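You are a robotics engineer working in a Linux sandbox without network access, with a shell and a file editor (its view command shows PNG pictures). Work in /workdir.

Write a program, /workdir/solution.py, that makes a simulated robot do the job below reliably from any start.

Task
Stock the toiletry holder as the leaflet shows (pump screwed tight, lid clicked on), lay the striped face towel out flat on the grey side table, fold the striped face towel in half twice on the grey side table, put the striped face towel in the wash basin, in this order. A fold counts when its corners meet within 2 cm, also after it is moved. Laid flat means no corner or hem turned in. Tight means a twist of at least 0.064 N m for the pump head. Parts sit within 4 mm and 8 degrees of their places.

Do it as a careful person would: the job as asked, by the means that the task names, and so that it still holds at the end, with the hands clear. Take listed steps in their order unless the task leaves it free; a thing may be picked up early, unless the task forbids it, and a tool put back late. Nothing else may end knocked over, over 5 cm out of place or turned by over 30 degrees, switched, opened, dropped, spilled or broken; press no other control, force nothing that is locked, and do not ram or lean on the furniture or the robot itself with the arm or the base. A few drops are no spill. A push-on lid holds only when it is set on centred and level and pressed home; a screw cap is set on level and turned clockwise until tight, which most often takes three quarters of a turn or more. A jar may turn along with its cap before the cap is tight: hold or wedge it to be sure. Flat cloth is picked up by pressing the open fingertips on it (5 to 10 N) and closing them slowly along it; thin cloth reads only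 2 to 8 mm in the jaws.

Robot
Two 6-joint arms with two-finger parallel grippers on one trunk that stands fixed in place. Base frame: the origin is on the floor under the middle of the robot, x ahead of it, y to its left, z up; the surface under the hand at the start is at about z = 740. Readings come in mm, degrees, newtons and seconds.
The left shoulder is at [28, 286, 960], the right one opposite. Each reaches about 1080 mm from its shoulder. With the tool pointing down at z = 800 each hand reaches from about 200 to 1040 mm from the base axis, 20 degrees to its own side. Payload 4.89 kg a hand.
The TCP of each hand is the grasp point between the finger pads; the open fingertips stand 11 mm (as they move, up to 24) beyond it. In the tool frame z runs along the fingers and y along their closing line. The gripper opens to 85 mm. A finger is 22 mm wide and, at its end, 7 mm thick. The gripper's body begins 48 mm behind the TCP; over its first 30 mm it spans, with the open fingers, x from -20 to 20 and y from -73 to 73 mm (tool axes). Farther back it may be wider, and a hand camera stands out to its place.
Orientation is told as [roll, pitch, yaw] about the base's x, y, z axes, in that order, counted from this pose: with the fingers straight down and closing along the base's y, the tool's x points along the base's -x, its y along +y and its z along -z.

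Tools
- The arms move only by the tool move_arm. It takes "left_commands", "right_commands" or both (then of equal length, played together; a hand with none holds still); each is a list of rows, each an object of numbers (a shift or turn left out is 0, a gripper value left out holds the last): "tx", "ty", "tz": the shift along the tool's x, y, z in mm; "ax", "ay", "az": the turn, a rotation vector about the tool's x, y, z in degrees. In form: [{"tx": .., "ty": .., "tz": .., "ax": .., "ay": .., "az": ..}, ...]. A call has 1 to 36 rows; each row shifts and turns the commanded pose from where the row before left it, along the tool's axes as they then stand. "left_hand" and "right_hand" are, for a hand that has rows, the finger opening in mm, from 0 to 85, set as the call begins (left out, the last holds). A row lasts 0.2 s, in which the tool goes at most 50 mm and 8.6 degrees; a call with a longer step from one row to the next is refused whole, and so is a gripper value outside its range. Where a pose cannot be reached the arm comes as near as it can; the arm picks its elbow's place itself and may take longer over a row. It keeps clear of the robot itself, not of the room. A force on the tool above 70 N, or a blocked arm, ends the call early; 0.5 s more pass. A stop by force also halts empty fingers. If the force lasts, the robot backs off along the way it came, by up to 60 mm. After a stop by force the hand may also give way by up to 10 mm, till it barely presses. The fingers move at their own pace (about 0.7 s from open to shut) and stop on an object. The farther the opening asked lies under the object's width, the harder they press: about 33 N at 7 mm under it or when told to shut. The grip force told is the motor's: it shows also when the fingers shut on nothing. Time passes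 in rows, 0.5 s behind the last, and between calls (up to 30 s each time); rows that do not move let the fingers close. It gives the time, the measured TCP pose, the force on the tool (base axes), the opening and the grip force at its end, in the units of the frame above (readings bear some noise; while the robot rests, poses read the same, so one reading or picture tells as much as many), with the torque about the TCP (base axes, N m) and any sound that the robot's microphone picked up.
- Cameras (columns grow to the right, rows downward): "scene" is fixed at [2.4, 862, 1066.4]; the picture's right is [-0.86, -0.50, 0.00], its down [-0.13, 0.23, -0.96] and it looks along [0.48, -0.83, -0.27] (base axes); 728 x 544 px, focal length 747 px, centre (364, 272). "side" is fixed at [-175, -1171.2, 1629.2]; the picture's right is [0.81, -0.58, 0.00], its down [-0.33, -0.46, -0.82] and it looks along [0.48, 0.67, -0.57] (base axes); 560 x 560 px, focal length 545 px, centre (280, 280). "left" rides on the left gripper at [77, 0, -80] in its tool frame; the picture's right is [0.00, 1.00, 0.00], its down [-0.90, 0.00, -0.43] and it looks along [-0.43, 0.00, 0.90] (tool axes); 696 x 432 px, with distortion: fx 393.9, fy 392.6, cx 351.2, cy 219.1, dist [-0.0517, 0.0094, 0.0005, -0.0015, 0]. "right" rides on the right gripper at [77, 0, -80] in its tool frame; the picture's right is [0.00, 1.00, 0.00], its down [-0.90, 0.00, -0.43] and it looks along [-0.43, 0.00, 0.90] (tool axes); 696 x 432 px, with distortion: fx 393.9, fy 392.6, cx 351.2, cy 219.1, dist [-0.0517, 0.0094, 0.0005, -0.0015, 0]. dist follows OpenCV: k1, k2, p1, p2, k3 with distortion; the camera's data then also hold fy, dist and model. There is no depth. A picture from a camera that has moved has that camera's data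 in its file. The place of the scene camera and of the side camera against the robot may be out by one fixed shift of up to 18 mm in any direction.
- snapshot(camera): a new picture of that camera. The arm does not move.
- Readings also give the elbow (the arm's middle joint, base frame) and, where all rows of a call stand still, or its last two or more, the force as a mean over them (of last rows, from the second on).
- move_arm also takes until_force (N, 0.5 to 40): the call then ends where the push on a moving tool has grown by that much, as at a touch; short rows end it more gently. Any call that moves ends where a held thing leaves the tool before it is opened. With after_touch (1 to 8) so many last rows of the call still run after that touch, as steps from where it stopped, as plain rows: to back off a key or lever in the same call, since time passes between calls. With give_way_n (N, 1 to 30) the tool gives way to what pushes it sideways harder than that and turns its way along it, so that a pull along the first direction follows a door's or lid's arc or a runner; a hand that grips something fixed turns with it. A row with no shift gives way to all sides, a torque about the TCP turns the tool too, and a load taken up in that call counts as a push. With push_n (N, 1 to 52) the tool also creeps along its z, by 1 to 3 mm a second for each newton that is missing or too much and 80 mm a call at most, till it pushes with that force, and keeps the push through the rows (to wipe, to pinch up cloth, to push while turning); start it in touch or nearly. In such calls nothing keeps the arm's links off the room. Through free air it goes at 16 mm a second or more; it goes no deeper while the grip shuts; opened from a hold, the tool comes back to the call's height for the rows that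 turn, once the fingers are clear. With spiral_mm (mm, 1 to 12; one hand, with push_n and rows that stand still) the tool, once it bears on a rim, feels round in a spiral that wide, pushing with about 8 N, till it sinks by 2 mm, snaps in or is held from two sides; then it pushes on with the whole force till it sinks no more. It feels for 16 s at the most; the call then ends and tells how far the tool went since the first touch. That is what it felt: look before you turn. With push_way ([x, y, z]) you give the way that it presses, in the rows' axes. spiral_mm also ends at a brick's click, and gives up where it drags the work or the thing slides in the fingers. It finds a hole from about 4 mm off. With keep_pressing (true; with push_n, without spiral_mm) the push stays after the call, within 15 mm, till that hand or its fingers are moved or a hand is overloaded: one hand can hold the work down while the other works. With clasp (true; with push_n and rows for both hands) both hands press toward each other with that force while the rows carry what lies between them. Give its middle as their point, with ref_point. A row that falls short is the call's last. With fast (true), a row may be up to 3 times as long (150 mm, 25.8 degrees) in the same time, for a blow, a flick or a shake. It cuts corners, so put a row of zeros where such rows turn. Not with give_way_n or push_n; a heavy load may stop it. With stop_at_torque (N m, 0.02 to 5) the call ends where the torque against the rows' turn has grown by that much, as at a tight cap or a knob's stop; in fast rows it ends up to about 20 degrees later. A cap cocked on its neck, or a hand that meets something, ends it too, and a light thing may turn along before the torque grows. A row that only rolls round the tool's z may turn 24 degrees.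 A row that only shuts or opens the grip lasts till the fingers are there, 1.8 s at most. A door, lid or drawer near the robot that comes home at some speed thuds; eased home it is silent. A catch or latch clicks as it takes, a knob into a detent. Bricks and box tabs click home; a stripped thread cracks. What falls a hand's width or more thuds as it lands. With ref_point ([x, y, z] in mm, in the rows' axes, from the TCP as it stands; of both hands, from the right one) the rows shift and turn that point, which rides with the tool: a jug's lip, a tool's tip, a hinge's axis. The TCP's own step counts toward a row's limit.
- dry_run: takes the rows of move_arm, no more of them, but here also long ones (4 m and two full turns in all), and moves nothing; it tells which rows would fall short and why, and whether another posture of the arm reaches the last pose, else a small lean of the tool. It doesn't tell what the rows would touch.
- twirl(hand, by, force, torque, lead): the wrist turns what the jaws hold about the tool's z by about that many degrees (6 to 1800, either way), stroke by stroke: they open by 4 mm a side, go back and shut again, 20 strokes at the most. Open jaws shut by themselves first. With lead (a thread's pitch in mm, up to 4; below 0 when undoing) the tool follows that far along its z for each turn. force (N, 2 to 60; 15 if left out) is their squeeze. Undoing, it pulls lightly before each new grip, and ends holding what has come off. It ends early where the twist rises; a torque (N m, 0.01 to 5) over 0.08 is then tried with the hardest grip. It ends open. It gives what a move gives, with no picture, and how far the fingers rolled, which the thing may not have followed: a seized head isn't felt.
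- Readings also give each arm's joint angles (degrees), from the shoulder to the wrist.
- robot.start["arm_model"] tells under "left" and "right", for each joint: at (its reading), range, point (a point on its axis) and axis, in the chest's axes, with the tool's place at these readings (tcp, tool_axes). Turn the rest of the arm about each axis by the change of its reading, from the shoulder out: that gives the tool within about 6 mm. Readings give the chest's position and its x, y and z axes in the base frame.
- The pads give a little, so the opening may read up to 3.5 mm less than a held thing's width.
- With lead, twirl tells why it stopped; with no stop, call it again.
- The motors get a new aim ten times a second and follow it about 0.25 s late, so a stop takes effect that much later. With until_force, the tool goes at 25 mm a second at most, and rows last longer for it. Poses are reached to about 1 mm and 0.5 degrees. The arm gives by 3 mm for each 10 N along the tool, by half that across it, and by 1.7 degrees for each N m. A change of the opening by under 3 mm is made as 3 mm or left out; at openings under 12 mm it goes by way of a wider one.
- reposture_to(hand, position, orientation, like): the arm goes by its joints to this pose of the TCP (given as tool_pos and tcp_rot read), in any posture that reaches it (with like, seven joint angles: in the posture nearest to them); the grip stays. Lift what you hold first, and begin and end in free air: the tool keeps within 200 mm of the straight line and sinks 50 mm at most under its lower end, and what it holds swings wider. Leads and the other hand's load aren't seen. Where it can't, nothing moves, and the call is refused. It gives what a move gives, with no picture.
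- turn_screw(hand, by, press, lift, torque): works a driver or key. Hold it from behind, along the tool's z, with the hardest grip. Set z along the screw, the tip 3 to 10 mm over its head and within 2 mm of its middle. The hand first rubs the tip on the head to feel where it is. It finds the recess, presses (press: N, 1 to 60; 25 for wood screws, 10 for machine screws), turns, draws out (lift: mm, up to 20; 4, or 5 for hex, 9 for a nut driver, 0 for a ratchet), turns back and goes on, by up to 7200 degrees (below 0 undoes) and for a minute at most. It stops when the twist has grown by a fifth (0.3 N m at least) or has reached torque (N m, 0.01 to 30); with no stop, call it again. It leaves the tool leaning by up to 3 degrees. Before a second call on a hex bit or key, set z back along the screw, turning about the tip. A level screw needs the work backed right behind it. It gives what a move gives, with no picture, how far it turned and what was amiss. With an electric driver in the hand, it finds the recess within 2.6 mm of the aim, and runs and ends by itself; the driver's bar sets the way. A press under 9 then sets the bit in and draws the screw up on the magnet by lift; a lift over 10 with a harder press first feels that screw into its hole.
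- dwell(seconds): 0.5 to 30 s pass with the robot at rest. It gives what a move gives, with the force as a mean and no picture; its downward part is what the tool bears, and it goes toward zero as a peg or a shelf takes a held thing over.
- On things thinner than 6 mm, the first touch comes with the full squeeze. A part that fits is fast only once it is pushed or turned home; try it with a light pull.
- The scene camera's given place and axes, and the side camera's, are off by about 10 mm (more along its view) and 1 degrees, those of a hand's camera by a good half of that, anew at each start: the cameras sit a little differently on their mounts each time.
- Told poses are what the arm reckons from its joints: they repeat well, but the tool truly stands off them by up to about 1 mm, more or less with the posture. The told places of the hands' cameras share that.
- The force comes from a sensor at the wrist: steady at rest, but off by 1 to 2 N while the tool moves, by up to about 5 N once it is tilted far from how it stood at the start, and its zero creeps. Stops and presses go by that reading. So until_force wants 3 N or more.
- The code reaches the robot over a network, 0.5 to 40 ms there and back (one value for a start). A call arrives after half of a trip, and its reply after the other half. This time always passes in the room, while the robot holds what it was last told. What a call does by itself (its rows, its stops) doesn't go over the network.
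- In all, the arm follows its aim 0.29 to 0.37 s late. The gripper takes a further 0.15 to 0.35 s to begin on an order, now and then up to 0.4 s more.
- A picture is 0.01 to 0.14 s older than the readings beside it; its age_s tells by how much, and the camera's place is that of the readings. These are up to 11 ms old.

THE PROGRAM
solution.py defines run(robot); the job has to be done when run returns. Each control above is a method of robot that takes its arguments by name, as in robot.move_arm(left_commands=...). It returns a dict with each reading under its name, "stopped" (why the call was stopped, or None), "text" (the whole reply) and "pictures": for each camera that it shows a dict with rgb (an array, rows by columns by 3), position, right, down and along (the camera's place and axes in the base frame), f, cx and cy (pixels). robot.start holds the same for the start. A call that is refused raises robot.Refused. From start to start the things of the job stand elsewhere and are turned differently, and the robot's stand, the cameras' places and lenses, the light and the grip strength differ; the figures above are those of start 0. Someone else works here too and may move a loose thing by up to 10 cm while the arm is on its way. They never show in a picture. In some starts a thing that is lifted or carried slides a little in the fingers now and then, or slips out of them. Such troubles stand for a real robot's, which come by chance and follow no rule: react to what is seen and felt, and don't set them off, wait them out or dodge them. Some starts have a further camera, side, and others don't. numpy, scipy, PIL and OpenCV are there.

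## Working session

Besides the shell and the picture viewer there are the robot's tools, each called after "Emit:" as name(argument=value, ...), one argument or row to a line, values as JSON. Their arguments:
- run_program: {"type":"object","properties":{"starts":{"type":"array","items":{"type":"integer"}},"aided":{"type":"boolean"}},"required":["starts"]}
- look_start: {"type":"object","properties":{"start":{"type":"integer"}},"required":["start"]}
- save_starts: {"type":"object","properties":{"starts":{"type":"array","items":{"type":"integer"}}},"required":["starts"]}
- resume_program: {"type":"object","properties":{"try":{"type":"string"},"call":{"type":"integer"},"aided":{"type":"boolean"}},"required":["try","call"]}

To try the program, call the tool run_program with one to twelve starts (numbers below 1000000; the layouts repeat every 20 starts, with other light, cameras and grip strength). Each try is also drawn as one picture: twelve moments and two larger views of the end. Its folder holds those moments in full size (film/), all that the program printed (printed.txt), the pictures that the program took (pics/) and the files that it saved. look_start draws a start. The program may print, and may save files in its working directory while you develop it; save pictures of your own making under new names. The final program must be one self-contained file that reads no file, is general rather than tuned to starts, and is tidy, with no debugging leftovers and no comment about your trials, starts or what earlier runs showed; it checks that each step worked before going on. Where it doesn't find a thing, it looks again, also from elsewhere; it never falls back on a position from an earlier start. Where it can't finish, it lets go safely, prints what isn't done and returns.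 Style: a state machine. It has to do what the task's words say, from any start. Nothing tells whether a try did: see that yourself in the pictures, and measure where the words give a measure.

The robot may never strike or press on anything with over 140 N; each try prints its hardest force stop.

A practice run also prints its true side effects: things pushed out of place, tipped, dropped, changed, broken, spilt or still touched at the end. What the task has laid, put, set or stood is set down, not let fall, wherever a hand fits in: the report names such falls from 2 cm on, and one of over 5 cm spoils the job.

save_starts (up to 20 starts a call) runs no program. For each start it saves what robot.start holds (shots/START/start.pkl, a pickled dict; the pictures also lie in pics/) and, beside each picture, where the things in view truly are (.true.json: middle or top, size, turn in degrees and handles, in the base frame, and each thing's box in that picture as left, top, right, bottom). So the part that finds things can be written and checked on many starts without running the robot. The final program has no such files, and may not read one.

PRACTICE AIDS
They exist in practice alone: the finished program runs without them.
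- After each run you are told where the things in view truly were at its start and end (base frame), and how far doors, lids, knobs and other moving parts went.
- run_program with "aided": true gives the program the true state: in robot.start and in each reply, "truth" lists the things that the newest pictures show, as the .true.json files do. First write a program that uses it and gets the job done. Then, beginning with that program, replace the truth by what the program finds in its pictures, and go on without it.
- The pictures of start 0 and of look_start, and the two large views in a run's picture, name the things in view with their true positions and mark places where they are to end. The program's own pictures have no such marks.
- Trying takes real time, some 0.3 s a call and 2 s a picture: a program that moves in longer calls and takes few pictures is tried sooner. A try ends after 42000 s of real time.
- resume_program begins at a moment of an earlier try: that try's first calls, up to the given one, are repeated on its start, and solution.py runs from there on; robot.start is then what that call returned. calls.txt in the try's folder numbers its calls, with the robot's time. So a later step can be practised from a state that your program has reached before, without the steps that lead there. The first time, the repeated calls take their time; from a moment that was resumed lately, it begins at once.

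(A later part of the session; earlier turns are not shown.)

View /workdir/v/m.png

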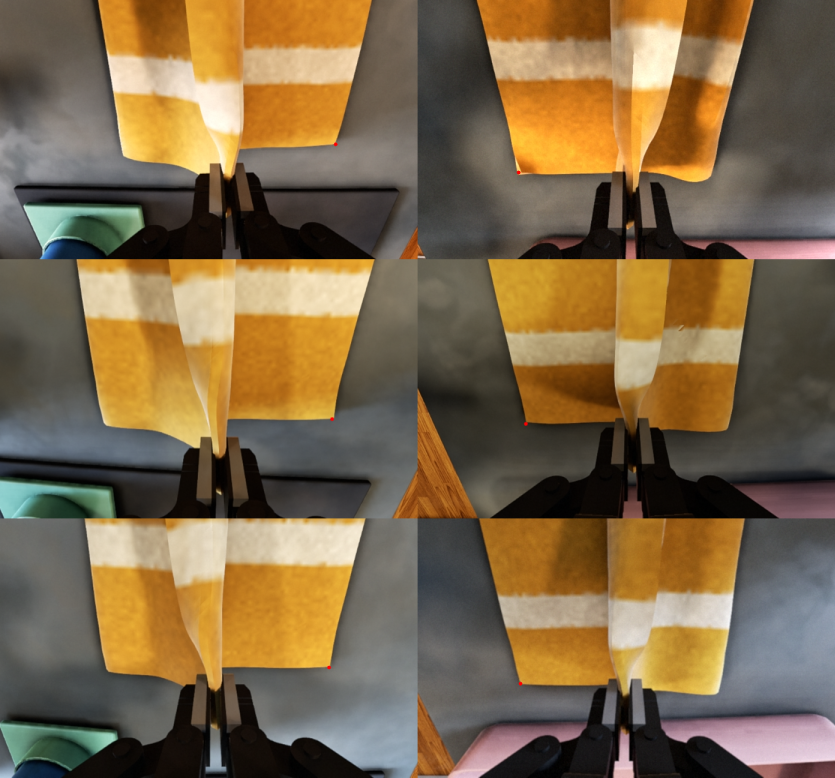

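```bash
cd /workdir && wc -l prog/*.py && cat build.sh && cat x.py xv.py dev_tail.py
```

```text
    84 prog/00_head.py
   143 prog/10_shapes.py
   185 prog/20_vision.py
   165 prog/25_parts.py
   144 prog/30_table.py
   130 prog/35_cloth.py
   175 prog/40_robot.py
   171 prog/50_plan.py
   181 prog/55_scene.py
   392 prog/60_stock.py
   503 prog/70_towel.py
    30 prog/80_run.py
  2303 total
#!/bin/bash
# build.sh [extra files] -> solution.py ; lib.py is always the plain concatenation of prog/
cd /workdir; cat prog/*.py > lib.py; cat prog/*.py "$@" > solution.py
def corners_now(job):
    t=[t for t in job.hands.readings.get('truth') or [] if t['name']=='striped face towel']
    return (np.array(t[0]['own_corners']),t[0].get('lies_open')) if t else (None,None)
def report(job,label):
    c,o=corners_now(job)
    if c is None: return 0
    s=max(norm(a[:2]-b[:2]) for a in c for b in c);s3=max(norm(a-b) for a in c for b in c)
    if s<70:
        m=c.mean(0);tip=carry(job.hands.pose('right'),(0,0,24.5))
        note('  >>',f'{label:10s}','w',job.hands.width('right'),'mid',m.round().astype(int),'-tip',(m-tip).round().astype(int),'|',' '.join(str((p-m).round().astype(int)) for p in c),'spread',round(s),round(s3))
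    else: note('  >>',label,' '.join(f'({p[0]:.0f},{p[1]:.0f},{p[2]-740:.0f})' for p in c),'spread',round(s),o)
    return s
STATES='map_table survey take bring seat put_aside screw press map_towel make_room spread lay trail fetch fold_long fold_short return_basin stow finish recover'.split()
def _wrap(name):
    f=getattr(Job,name)
    def g(job):
        robot=job.hands.robot
        if not hasattr(job,'_start'): job._start={k:v for k,v in robot.start.items() if k!='pictures'}
        save_state(job,name,robot);note('==',name,job.part,robot.n,job.hands.readings['time'])
        try: nxt=f(job)
        except Setback as e: note('!!',e);raise
        except Exception: note('!!',_tb.format_exc());raise
        if name in('lay','trail','fetch','fold_long','fold_short','stow','finish'): report(job,name)
        if SKIP and nxt in('take','screw','press'): nxt='map_towel'
        return nxt
    setattr(Job,name,g)
for _n in STATES: _wrap(_n)
_run=run
SKIP=False
def run(robot):
    _run(Rec(robot))

import json as _json, time as _time, pickle as _pickle, os as _os, traceback as _tb
np.set_printoptions(suppress=True,precision=2,linewidth=200)
class Rec:
    def __init__(s, robot):
        s._r = robot; s.start = robot.start; s.Refused = robot.Refused; s.n = 0
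        s.f = open('log.jsonl', 'w'); s._w('start', {}, robot.start, 0)
    def _w(s, name, k, r, dt):
        d = {a: b for a, b in r.items() if a not in ('pictures',)}
        d['cams'] = {c: {a: np.asarray(b).tolist() for a, b in p.items() if a != 'rgb'} for c, p in r.get('pictures', {}).items()}
        s.f.write(_json.dumps(dict(n=s.n, name=name, args=k, dt=dt, reply=d), default=lambda o: np.asarray(o).tolist()) + '\n'); s.f.flush()
    def __getattr__(s, name):
        def f(**k):
            t = _time.time(); s.n += 1
            r = getattr(s._r, name)(**k); s._w(name, k, r, _time.time() - t); return r
        return f
_log=open('notes.txt','w')
def note(*w):
    print(*w,file=_log,flush=True)
def _plain(o):
    if isinstance(o,Grasp): return ('Grasp',tuple(o))
    return o
def save_state(job,state,robot):
    d={k:_plain(v) for k,v in vars(job).items() if k not in('hands','scene','arm','towel')}
    _pickle.dump(dict(state=state,job=d,scene=vars(job.scene),readings={k:v for k,v in job.hands.readings.items() if k!='pictures'},mounts=job.hands.mounts,start={k:v for k,v in job._start.items() if k!='pictures'}),open(f'state_{robot.n:03d}_{state}.pkl','wb'))
def load_state(cls,robot,path):
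    d=_pickle.load(open(path,'rb'));now=robot.start;robot.start=d['start'];job=cls(robot)
    for k,v in d['job'].items(): setattr(job,k,Grasp(*v[1]) if isinstance(v,tuple) and v and isinstance(v[0],str) and v[0]=='Grasp' else v)
    vars(job.scene).update(d['scene']);job.hands.readings.update(d['readings']);job.hands.mounts=d['mounts'];job._start=d['start']
    return job,d['state']

_KEYS={(535, 169): 0, (660, 285): 1, (493, 363): 2, (611, 295): 3, (718, 284): 4, (497, 396): 5, (516, 468): 6, (681, 388): 7, (501, 251): 8, (586, 368): 9, (588, 474): 10, (525, 387): 11, (627, 376): 12, (495, 263): 13, (481, 350): 14, (569, 350): 15, (592, 470): 16, (578, 392): 17, (674, 280): 18, (646, 462): 19}
def layout(robot):
    p=robot.start['left_tool_pos'];return min(_KEYS.items(),key=lambda k:abs(k[0][0]-p[0])+abs(k[0][1]-p[1]))[1]
```

```bash
cd /workdir && cat prog/70_towel.py
```

```text
# ---------------------------------------------------------------------------------------------
# The states that deal with the towel
# ---------------------------------------------------------------------------------------------

SIDES = {'left': 1, 'right': -1}
TOWEL_STEPS = ('laid out flat', 'folded once', 'folded twice', 'put in the basin')
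MOST_LAYS = 36
LEAFLET_VIEWS = ((-55, 10), (0, 0), (0, 30), (55, 10))  # its print is good for calibrating a camera

# A pinch: the opening of the fingers, how far inside the hem their middle is, how far they lean, how
# hard they press, and the least that the jaws read with all layers in them.
Pinch = collections.namedtuple('Pinch', 'opening inset tilt force least')
CORNER_PINCH, ATHWART_PINCH = Pinch(40, 10, 9, 7, 1), Pinch(40, 14, 0, 7, 1)
STACK_PINCH, MIDDLE_PINCH = Pinch(62, 22, 12, 10, 7.5), Pinch(50, 0, 0, 10, 1)

# A fold: its pinch, the height of its arc, the fingers' height and lean where they let go, how far
# beyond them the hem then lands, and the level of the cloth.
Fold = collections.namedtuple('Fold', 'pinch rise height tilt flop level')
LONG_FOLD = Fold(Pinch(44, 14, 0, 7, 1), 95, 16, 0, 33.5, CLOTH_TOP)
SHORT_FOLD = Fold(Pinch(50, 16, 6, 7, 5.5), 145, 28, 20, 38, FOLDED_TOP)


def pinch_pose(point, inward, yaw, pinch):
    """The tool's pose with the outer fingertip on the table beside the hem, and the inner one over the cloth."""
    tip = point + pinch.inset * inward
    tip[2] = TABLE_TOP + (pinch.opening / 2 + 7) * math.sin(math.radians(pinch.tilt))
    return turn(-pinch.tilt * across(inward), tip) @ backed(tool_pose(tip, yaw), finger_reach(pinch.opening))


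def tip_pose(point, height, yaw, opening=4.0, lean=np.zeros(3)):
    """The tool's pose with its fingertips at a height over a point of the table."""
    tip = vec(point[0], point[1], TABLE_TOP + height)
    return turn(across(lean), tip) @ backed(tool_pose(tip, yaw), finger_reach(opening))


def arc(start, end, yaw, fold):
    """The poses that carry a pinched hem over the cloth and down."""
    way = (end - start) * (1, 1, 0)
    return [tip_pose(start + part * way, lift * fold.rise + part * fold.height, yaw, lean=fold.tilt * part * unit(way))
            for part, lift in ((0.07, 0.37), (0.25, 0.82), (0.5, 0.93), (0.78, 0.42), (0.93, 0.13), (1, 0))]


def packet_way(place, outward):
    """The poses that draw the folded towel, hanging by its corners, down on a place; the corners point `outward`."""
    way = ((-150, 300), (-150, 250), (-135, 220), (-95, 185), (5, 72), (55, 24), (100, 14))
    return [tip_pose(place + run * outward, height + place[2] - TABLE_TOP, heading(outward) - 90, 10) for run, height in way]


def hands_apart(left, right):
    return Bodies([(hand_shape(45), left)]).gaps(carry(right, hand_points(45))).min() >= 20


class Job(Stocking):
    """The whole job: after the stocking come the states for the towel."""

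    def __init__(self, robot):
        super().__init__(robot)
        self.spot = self.basin_home = self.basin_away = self.towel = self.failed = None
        self.tried, self.bunched = [], []
        self.lays = self.stows = self.towel_steps = 0

    def move_both(self, ways, **options):
        stopped = self.hands.follow(ways, **options)
        if stopped:
            raise Setback(f'a hand was stopped: {stopped}')

    def towel_view(self, hand):
        return self.scene.without_leaflet(self.hands.snapshot(hand))

    def outline(self, views, height=CLOTH_TOP):
        middle = self.scene.table[:2, 3]
        return Outline(views, (middle - TABLE_SIZE / 2 + 8, middle + TABLE_SIZE / 2 - 8), height)

    def look_down(self, centre, distance):
        """A picture from each hand that can get over its side of a place."""
        goals = {}
        for hand, side in SIDES.items():
            self.rise(hand, 900)
            poses = (viewpoint(centre + side * 130 * Y, distance, 0, pitch) for pitch in (20, 10, 0))
            goals[hand] = next((pose for pose in poses if self.hands.arms[hand].strain(pose) < 2), PARKED[hand])
        self.fly(**goals)
        return [self.towel_view(hand) for hand in HANDS if goals[hand] is not PARKED[hand]]

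    def see_towel(self, centre, distance=430, level=CLOTH_TOP):
        """The towel's outline; if a part of it is not in sight, the hands look from other places too."""
        views = []
        for aside in (-20, -70, 60):
            views += self.look_down(centre + aside * X, distance)
            towel = self.outline(views, level)
            if towel.whole:
                break
            centre, distance = towel.middle if towel.area > 2000 else self.spot - 150 * Y, distance + 40
        if towel.area < 8000:
            raise Setback('the towel was not found')
        note('  towel', towel.whole, towel.area, towel.corners()[:, :2].round(1).tolist(), round(towel.unevenness(), 1), np.round(towel.size()))
        return towel

    def see_basin(self):
        """The basin's pose; if it is not where it was, the right hand looks from other places too."""
        scene, views = self.scene, []
        self.rise()
        self.fly(left=PARKED['left'])
        self.rise('right')
        places = [(carry(scene.table, (x, y, 0)), stances) for x, y, stances in
                  ((-110, -220, ((-70, 10), (0, -10), (0, 35), (70, 10))), (-110, -330, [(0, 15)]), (60, -330, [(0, 15)]))]
        if 'basin' in scene.poses:
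            places.insert(0, (place_of(scene.poses['basin']), [(0, 15), (-50, 10)]))
        for centre, stances in places:
            views += self.look_round(centre, 400, stances, 'right')
            if 'basin' not in scene.poses:
                if len(stances) > 1:
                    continue
                self.hands.calibrate('right', views)
            basin, share = find_basin(views, scene.table)
            note('  basin', basin is not None and (place_of(basin), heading(basin[:3, 0])), share)
            if share > 0.22:
                scene.poses['basin'] = basin
                return basin
        raise Setback('the basin was not found')

    def slide_basin(self, y):
        """Pushes the basin by its right wall with two fingers, which also set it straight."""
        hands, basin = self.hands, self.scene.poses['basin']
        away = y < basin[1, 3]
        start = carry(basin, (0, -105 + (45 if away else -36), 0))
        end = vec(basin[0, 3], y - 105 + (14 if away else -11), 0)
        ways = [[tip_pose(start, 150, yaw, 85), tip_pose(start, 32, yaw, 85), tip_pose(end, 32, yaw, 85)] for yaw in (-90, 90)]
        over, down, pushed = min(ways, key=lambda way: sum(map(hands.arms['right'].strain, way)))
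        self.fly(right=over)
        self.move(raised(down, 35), hand='right')
        if hands.go(down, hand='right', step=5, until_force=6):
            raise Setback('the fingers met the rim of the basin')
        stopped = hands.go(pushed, hand='right', step=10, until_force=20)
        note('  pushed', stopped, hands.force('right'))
        self.move(shift((6 if away else -6) * Y) @ hands.pose('right'), raised(hands.pose('right'), 120), hand='right')
        self.scene.poses['basin'] = shift((basin[0, 3], y, TABLE_TOP))

    def map_towel(self):
        """Chooses the place for the towel, between the board and the basin, and how far the basin must give way."""
        scene, basin = self.scene, self.see_basin()
        self.hands.calibrate('right', self.look_round(place_of(scene.poses['leaflet']), 480, LEAFLET_VIEWS, 'right'))
        near = scene.table[0, 3] - TABLE_SIZE[0] / 2
        x = near + np.clip(scene.poses['leaflet'][0, 3] - near - TOWEL_WIDTH - 68, 25, 105) + TOWEL_WIDTH / 2
        rims = np.vstack([carry(scene.board, ring(160, 120, 0, 10)[0]), carry(scene.poses['holder'], ring(110, 48, 0, 10)[0])])
        rims = np.vstack([rims, *(carry(scene.poses[name], SHAPES[name].shell(0, 50)) for name in SEATS if name in scene.poses)])
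        left = rims[np.abs(rims[:, 0] - x) < TOWEL_WIDTH / 2 + 50, 1].min() - 30
        wanted = left - TOWEL_LENGTH - 80 - 105
        self.basin_home = basin[1, 3]
        self.basin_away = min(max(wanted, scene.table[1, 3] - TABLE_SIZE[1] / 2 + 35), self.basin_home)
        self.spot = vec(x, left - TOWEL_LENGTH / 2 + np.clip(self.basin_away - wanted - 12, -12, 24) / 2, TABLE_TOP)
        note('  room', self.spot, wanted - basin[1, 3], self.basin_away - basin[1, 3])
        return 'make_room'

    def make_room(self):
        """Pushes the basin aside until the towel can lie flat."""
        if self.see_basin()[1, 3] < self.basin_away + 10:
            return 'spread'
        self.slide_basin(self.basin_away)
        return 'make_room'

    def return_basin(self):
        """Pushes the basin back until it is in its own place."""
        if self.see_basin()[1, 3] > self.basin_home - 25:
            return 'stow'
        self.slide_basin(self.basin_home)
        return 'return_basin'

    def clearance(self, hand, tool, opening):
        """How far a hand that pinches there stays from the things; negative if it cannot get there."""
        arm = self.hands.arms[hand]
        if max(arm.strain(raised(tool, height)) for height in (0, 130)) == math.inf or arm.solve(tool)[-1] < -110:
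            return -1.0
        points = np.vstack([hand_points(width) for width in range(opening, 0, -14)])
        return Bodies(self.scene.things()).gaps(carry(tool, points)).min()

    def pinch(self, tools, marks, pinch, level=CLOTH_TOP):
        """Presses the open fingertips on the cloth and closes them.

        On the way down each hand checks that its mark, a tip of the outline, is still in its place.
        """
        hands = self.hands
        self.tried += marks.values()
        idle = {hand: PARKED[hand] for hand in HANDS if hand not in tools}
        self.fly(pinch.opening, **idle, **{hand: raised(tool, 130) for hand, tool in tools.items()})
        for hand, mark in marks.items():
            towel = self.outline([self.towel_view(hand)], level)
            offset = min(((tip.place - mark) * (1, 1, 0) for tip in towel.tips()), key=norm, default=100 * X)
            note('  hover', hand, offset[:2].round(1), norm((towel.points - mark)[:, :2]).min().round())
            if norm(offset) < 22:
                tools[hand] = shift(offset) @ tools[hand]
            elif norm((towel.points - mark)[:, :2]).min() > 15 and self.tries_at(mark) < 2:
                raise Setback('the towel is not where it was')
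        self.move_both({hand: [raised(tool, 45 if marks else 100)] for hand, tool in tools.items()})
        landing = dict(tools)
        while landing and hands.follow({hand: [raised(tool, 3)] for hand, tool in landing.items()}, step=5, until_force=4):
            del landing[max(landing, key=lambda hand: hands.force(hand)[2])]
        hands.send({hand: [STILL] * 3 for hand in tools}, push_n=pinch.force)
        note('  pressed', [(hands.force(hand)[2], (place_of(hands.pose(hand)) - place_of(tool)).round(1).tolist()) for hand, tool in tools.items()])
        hands.send({hand: [STILL] for hand in tools}, 0, push_n=pinch.force)
        note('  pinched', [(hands.width(hand), (place_of(hands.pose(hand)) - place_of(tool)).round(1).tolist()) for hand, tool in tools.items()])
        if min(map(hands.width, tools)) < pinch.least or not set(tools) <= set(hands.holders()):
            self.let_go(tools, pinch.opening - 10)
            raise Setback('the fingers did not catch the cloth')

    def let_go(self, names, opening):
        hands = self.hands
        note('  let go', [(hands.width(hand), place_of(hands.pose(hand)).tolist(), hands.force(hand).tolist()) for hand in names])
        hands.send({hand: [STILL] for hand in names}, opening)
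        hands.follow({hand: [raised(hands.pose(hand), 70)] for hand in names}, step=14)

    def tries_at(self, point):
        return sum(int(norm((place - point)[:2]) < 20) for place in self.tried)

    def tip_pinch(self, hand, tip):
        """The kind of pinch for a tip of the outline and the tool's pose, or None if there is no room for it.

        The fingers close toward the tip; after two misses they close athwart.
        """
        side, tries = SIDES[hand], self.tries_at(tip.place) % 3
        pinch = CORNER_PINCH._replace(inset=CORNER_PINCH.inset + 3 * tries)
        ways = [(ATHWART_PINCH, 0, 90)] * (tries == 2) + [(pinch, twist, twist) for twist in (0, 15, -15, 30, -30, 45, -45)]
        for half_turn, (pinch, twist, closing) in itertools.product((0, 180), ways):
            inward = carry(turn(twist * Z), tip.inward)
            point = tip.place + 17 * (tip.inward - (tip.inward @ inward) * inward)
            yaw = side * (heading(tip.inward) + closing + 90) % 180
            yaw -= math.copysign(half_turn, yaw - 60)
            tool = pinch_pose(point, inward, side * yaw, pinch)
            if abs(yaw - 60) < 121 and self.clearance(hand, tool, pinch.opening) > 4:
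                return pinch, tool
        return None

    def choose_tips(self, towel):
        """The tips that are most likely the ends of a hem, best a long one, or else one tip; and how to pinch them."""
        tips = towel.tips()
        note('  tips', [(*tip.place[:2].round().tolist(), round(heading(tip.inward)), tip.plain) for tip in tips])
        doubt = 100 if self.lays or self.tried else 25

        def cost(choice):
            first, second = (list(choice.values())[end] for end in (0, -1))
            line = second.place - first.place
            excess = norm(line) - TOWEL_LENGTH
            facing = max(angle_between(first.inward, line), angle_between(second.inward, -line)) < 22
            opposite = first.plain and second.plain and facing and excess > -90
            doubts = sum(doubt * (not tip.plain) + 20 * self.tries_at(tip.place) for tip in choice.values())
            return max(2 * excess - 20, -0.5 * excess, 0) + doubts + 120 * opposite + 0.015 * (first.place + second.place)[0]

        choices = [{hand: tip} for hand in HANDS for tip in tips if SIDES[hand] * (tip.place - self.spot)[1] > -60]
        if self.lays % 4 < 3 or towel.area > 0.7 * TOWEL_LENGTH * TOWEL_WIDTH:
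            choices += [dict(zip(HANDS, pair)) for pair in itertools.permutations(tips, 2)
                        if norm(pair[0].place - pair[1].place) > 140 and angle_between(pair[0].place - pair[1].place, Y) < 90]
        for choice in sorted(choices, key=cost):
            pinches = {hand: self.tip_pinch(hand, tip) for hand, tip in choice.items()}
            if all(pinches.values()) and (len(pinches) == 1 or hands_apart(*(tool for _, tool in pinches.values()))):
                return choice, pinches
        return {}, {}

    def spread(self):
        """Looks whether the towel lies flat; if not, takes it up by its corners."""
        self.towel = towel = self.see_towel(self.spot)
        self.towel_steps = int(towel.whole and towel.unevenness() < 10 + np.clip(self.lays - 3, 0, 3))
        if self.towel_steps:
            return 'fold_long'
        if self.lays >= MOST_LAYS:
            return 'stuck'
        tips, pinches = self.choose_tips(towel)
        if not tips or self.in_basin(towel.middle):
            return 'fetch'
        self.bunched = [hand for hand, (pinch, _) in pinches.items() if pinch is ATHWART_PINCH]
        tools = {hand: tool for hand, (_, tool) in pinches.items()}
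        note('  chosen', {hand: (*tip.place[:2].round().tolist(), round(heading(tools[hand][:3, 1]) - 90)) for hand, tip in tips.items()}, self.bunched)
        self.pinch(tools, {hand: tip.place for hand, tip in tips.items()}, CORNER_PINCH)
        self.tried = []
        self.lays += 1
        return 'lay' if len(tools) == 2 else 'trail'

    def lay(self):
        """Lifts the towel by two corners, draws it taut and lays it down toward the robot."""
        hands = self.hands

        def pair_at(x, half, height):
            return {hand: tip_pose(self.spot + (x + 80 * (hand in self.bunched and x < 0), side * half, 0), height, 60 * side,
                                   lean=min(310 - height, 0) / 3.5 * X) for hand, side in SIDES.items()}

        def span():
            return place_of(hands.pose('left')) - place_of(hands.pose('right'))

        far, near, widest = TOWEL_WIDTH / 2, -TOWEL_WIDTH / 2, TOWEL_LENGTH / 2
        half = np.clip(norm(span()) / 2 - 12, 110, widest)
        starts, goals = {hand: raised(hands.pose(hand), 100) for hand in HANDS}, pair_at(far + 45, half, 285)
        middle = np.mean([place_of(pose) for pose in (*starts.values(), *goals.values())], 0)
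        halfway = {hand: frame((start @ turn(turn_between(start, goals[hand]) / 2))[:3, :3],
                               middle + SIDES[hand] * half * unit(unit(span()) + Y)) for hand, start in starts.items()}
        if hands.follow({hand: [starts[hand], halfway[hand], goals[hand]] for hand in HANDS}, step=35):
            return 'trail'
        for _ in range(3):
            slack = hands.force('right')[1] - hands.force('left')[1] < 2.5 and norm(span()) < 2 * widest
            if slack and len(hands.holders()) == 2:
                hands.follow({hand: [pose] for hand, pose in pair_at(far + 45, widest + 3, 285).items()}, step=3, until_force=3)
                note('  stretched', round(norm(span())), hands.force('left'), hands.force('right'))
        note('  taut', round(norm(span())), hands.force('left'), hands.force('right'), hands.width('left'), hands.width('right'))
        if len(hands.holders()) < 2:
            return 'trail'
        turning = max(near + 50, 400 - self.spot[0])
        way = [(far + 45, 285), (far + 15, 265), (far - 30, 210), (turning + 40, 210), (turning, 310), (far + 45, 300),
               (far + 45, 285), (far + 15, 270), (far - 30, 240)]
        if norm(span()) < 320:  # by a short hem it is too long for the room, and gets a pleat
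            way = [(x, height + TOWEL_LENGTH - TOWEL_WIDTH) for x, height in way] + [(far - 110, 295), (far - 40, 225)]
        way = [pair_at(x, norm(span()) / 2 - 3, height) for x, height in way + [(near + 60, 50), (near + 25, 19), (near + 5, 7)]]
        if hands.follow({hand: [poses[hand] for poses in way] for hand in HANDS}, step=30) and hands.pose()[2, 3] > 820:
            return 'trail'
        self.smooth_corners(way[-1])
        return 'spread'

    def smooth_corners(self, tools):
        """Lets the corners go, strokes them outward with the inner fingers and pats them down."""
        hands = self.hands
        hands.send({hand: [STILL] for hand in HANDS}, 24)
        hands.follow({hand: [raised(tools[hand], -0.5) @ shift(24 * side * Y)] for hand, side in SIDES.items()}, step=9)
        hands.send({hand: [STILL] * 3 for hand in HANDS}, push_n=5)
        self.let_go(HANDS, 24)

    def trail(self):
        """Lets the towel hang from one hand, and draws it out on the table so that its corners show."""
        hands = self.hands
        for hand in hands.holders()[:1]:
            side, other = SIDES[hand], HANDS[hand == 'left']
            hands.grip(60, other)
            self.rise(other, 1050)
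            self.fly(**{other: PARKED[other]})
            start, end = self.spot + (70, -side * 130, 0), self.spot + (-100, side * 195, 0)
            way = [(0, 460, 35), (0.1, 410, 30)] * int(hands.pose(hand)[2, 3] < 820) + [(0.9, 45, 0), (1, 7, 0)]
            way = [tip_pose(start + part * (end - start), height, 60 * side, lean=lean * unit(end - start))
                   for part, height, lean in way]
            note('  trail', [round(hands.arms[hand].strain(pose), 1) for pose in way])
            self.rise(hand, 860)
            self.move(*(pose for pose in way if hands.arms[hand].strain(pose) < math.inf), hand=hand, step=35)
            self.let_go([hand], 24)
        return 'spread'

    def in_basin(self, points, margin=0.0):
        return bool(np.all(np.abs(carry(inverse(self.scene.poses['basin']), points)[..., :2]) < vec(160, 105) + margin))

    def fetch(self):
        """Takes the towel by its middle, from wherever no corner can be pinched, and brings it to its place."""
        self.lays += 1
        hand = 'left' if self.towel.middle[1] > self.spot[1] + 100 else 'right'
        tools = [pinch_pose(self.towel.core, X, yaw, MIDDLE_PINCH) for yaw in (90, -90, 45, -45, 0)]
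        tool = max(tools, key=lambda tool: min(self.clearance(hand, raised(tool, 8), MIDDLE_PINCH.opening), 3.5))
        self.pinch({hand: tool}, {}, MIDDLE_PINCH)
        self.rise(hand, 1080)
        self.lay_packet(packet_way(self.spot + (-55, 60, 0), Y), hand)
        return 'make_room'

    def fold_over(self, ends, fold):
        """Carries each hand's point of the hem over to its mate.

        `ends` gives for each hand: its point and the mate, the corners next to them, and the hand's yaw.
        """
        hands, pinch = self.hands, fold.pinch
        ways = {hand: unit(end - start) for hand, (start, end, *_) in ends.items()}
        tools = {hand: pinch_pose(start, ways[hand], yaw, pinch) for hand, (start, *_, yaw) in ends.items()}
        note('  clear', [round(self.clearance(hand, tool, pinch.opening)) for hand, tool in tools.items()])
        self.pinch(tools, {hand: end[2] for hand, end in ends.items()}, pinch, fold.level)
        starts = {hand: place_of(hands.pose(hand)) for hand in ends}
        goals = {hand: end - (fold.flop + 0.38 * pinch.opening) * ways[hand] for hand, (_, end, *_) in ends.items()}
        self.move_both({hand: arc(starts[hand], goals[hand], ends[hand][-1], fold)[:4] for hand in ends}, step=30)
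        for hand, (_, end, _, mate, _) in ends.items():
            points = self.outline([self.towel_view(hand)], fold.level).points - mate
            ahead, aside = points @ ways[hand], points @ unit(end - mate - (end - mate) @ ways[hand] * ways[hand])
            hem = ahead[(np.abs(ahead) < 45) & (aside > 18) & (aside < 60)]
            note('  mate', hand, mate[:2], len(hem), len(hem) and (np.median(hem) * ways[hand])[:2])
            if len(hem) > 20:
                goals[hand] = end + (np.median(hem) - (end - mate) @ ways[hand] - fold.flop) * ways[hand]
        self.move_both({hand: arc(starts[hand], goals[hand], ends[hand][-1], fold)[4:] for hand in ends}, step=15)
        self.let_go(ends, pinch.opening - 20)

    def fold_long(self):
        """Lays the far hem on the near one, a little to the left, as the second fold draws the inner layer back."""
        near_left, near_right, far_right, far_left = self.towel.corners()
        hem = unit(far_left + near_left - far_right - near_right)
        middle = (near_left + near_right) / 2 + 10 * hem
        half = norm(far_left - far_right) / 2 - 16
        ends = {}
        for hand, far, near in (('left', far_left, near_left), ('right', far_right, near_right)):
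            side = SIDES[hand]
            start, end = far - 16 * side * hem, middle + side * half * unit(near_left - near_right)
            ends[hand] = start, end, far, near, heading(hem) - 90 + 90 * side
        self.fold_over(ends, LONG_FOLD)
        return 'fold_short'

    def fold_short(self):
        """Checks the first fold, and lays the right end on the left one."""
        towel = self.see_towel(self.spot - 68 * X, 350, FOLDED_TOP)
        if not towel.measures(FOLDED_SIZE, 13):
            return 'make_room'
        self.towel_steps = 2
        near_left, near_right, far_right, far_left = towel.corners()
        start, end = near_right + 64 * unit(far_right - near_right), near_left + 66 * unit(far_left - near_left)
        yaw = heading(near_left - near_right) - 90
        poses = [pinch_pose(start, unit(end - start), yaw, SHORT_FOLD.pinch), *arc(start, end, yaw, SHORT_FOLD)]
        hand = min(HANDS, key=lambda hand: max(map(self.hands.arms[hand].strain, poses)) + (hand == 'left'))
        self.fold_over({hand: (start, end, near_right, near_left, yaw)}, SHORT_FOLD)
        return 'return_basin'

    def take_packet(self, towel):
        """Pinches the four corners of the folded towel, so that they stay together, and peels it off the table.

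        Says whether the lowest corner came along. After each miss, the pinch is deeper.
        """
        near_left, near_right, _, _ = towel.corners()
        deeper = 3 * min(self.stows, 3)
        pinch = STACK_PINCH._replace(inset=STACK_PINCH.inset + deeper, opening=STACK_PINCH.opening + 2 * deeper)
        self.stows += 1
        for angle in (42, 49, 56, 63):
            inward = carry(turn(angle * Z), unit(near_right - near_left))
            yaw = heading(inward) + 90
            tool = pinch_pose(near_left - 3 * across(inward), inward, yaw, pinch)
            note('  clear', angle, round(self.clearance('right', tool, pinch.opening)))
            if self.clearance('right', tool, pinch.opening) > 4:
                break
        self.pinch({'right': tool}, {'right': near_left}, pinch, PACKET_TOP)
        report(self, 'pinched')
        start = place_of(self.hands.pose('right'))
        way = [tip_pose(start + run * inward, height, yaw) for run, height in ((10, 63), (40, 110), (63, 165), (100, 240), (100, 300))]
        self.move(*way[:2], hand='right', step=30, rest=1)
        bared = near_left + np.arange(0, 22)[:, None, None] * inward + np.arange(-6, 7)[:, None] * across(inward)
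        left_behind = map_of([self.towel_view('right')], CLOTH_TOP - PACKET_TOP, yellowness, bared.astype(np.float32))
        note('  bared', np.isnan(left_behind).mean(), np.nansum(left_behind) / left_behind.size)
        if np.nansum(left_behind) > 0.3 * left_behind.size:
            return False
        self.move(*way[2:], hand='right', step=30)
        report(self, 'hanging')
        return True

    def lay_packet(self, way, hand='right'):
        self.move(*self.hands.arms[hand].sweep(self.hands.pose(hand), way[0], 4), hand=hand, step=30, rest=3)
        self.move(*way[1:], hand=hand, step=22)
        note('  let go', self.hands.width(hand), place_of(self.hands.pose(hand)), self.hands.force(hand))
        report(self, 'down')
        self.hands.grip(40, hand)
        self.move(raised(way[-1], 120), hand=hand, step=12)

    def stow(self):
        """Checks the second fold, and lays the folded towel lengthwise in the basin."""
        towel = self.see_towel(self.spot + (-68, 100, 0), 350, PACKET_TOP)
        if self.in_basin(towel.middle):
            return 'finish'
        if not towel.measures(PACKET_SIZE, (13, 20)):
            return 'make_room'
        self.towel_steps = 3
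        if not self.take_packet(towel):
            self.put_down()
            return 'make_room'
        basin = self.scene.poses['basin']
        ways = [packet_way(carry(basin, (0, 0, 4)), carry(turn(angle * Z), basin[:3, 0])) for angle in (34, 214)]
        self.lay_packet(min(ways, key=lambda way: max(map(self.hands.arms['right'].strain, way))))
        return 'finish'

    def finish(self):
        """Checks that the towel lies in the basin, still folded."""
        views = []
        for distance, aside in ((380, -20), (430, -60), (430, 40)):
            centre = place_of(self.scene.poses['basin']) + aside * X
            views += map(self.scene.without_leaflet, self.look_round(centre, distance, [(0, 20)], 'right'))
            self.towel = towel = self.outline(views, PACKET_TOP + 4)
            note('  final', towel.whole, np.round(towel.size()), towel.area, np.abs(carry(inverse(self.scene.poses['basin']), towel.points)[:, :2]).max(0))
            if towel.measures(PACKET_SIZE, (16, 23)) and self.in_basin(towel.points, 10):
                self.towel_steps = 4
                return 'done'
        self.towel_steps = 0
        return 'fetch' if towel.area > 8000 else 'make_room'

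    def put_down(self):
        """Lowers whatever the hands hold until it rests, and lets it go."""
        hands, holders = self.hands, self.hands.holders()
        if holders:
            height = min(hands.pose(hand)[2, 3] for hand in holders) - TABLE_TOP - 35
            hands.follow({hand: [raised(hands.pose(hand), -max(height, 0))] for hand in holders}, step=5, until_force=4)
            self.let_go(holders, max(map(hands.width, holders)) + 22)

    def recover(self):
        """After a setback: frees the hands, and goes on with a state that begins with a look."""
        if hasattr(Stocking, self.failed):
            return self.put_back()
        self.put_down()
        return 'make_room' if self.failed in ('lay', 'trail', 'fetch', 'fold_long') else self.failed

    def restore_basin(self):
        if self.basin_home is not None:
            self.return_basin()

    def park(self):
        for hand in HANDS:
            self.rise(hand)
        self.fly(**PARKED)

    def undone(self):
        scene = self.scene
        return ([f'the {name} is not in its place' for name in SEATS if name not in scene.seated] +
                [f'the {name} is not fastened' for name in SEATS if SEATS[name].travel and name not in scene.fastened] +
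                [f'the towel is not {step}' for step in TOWEL_STEPS[self.towel_steps:]])
```

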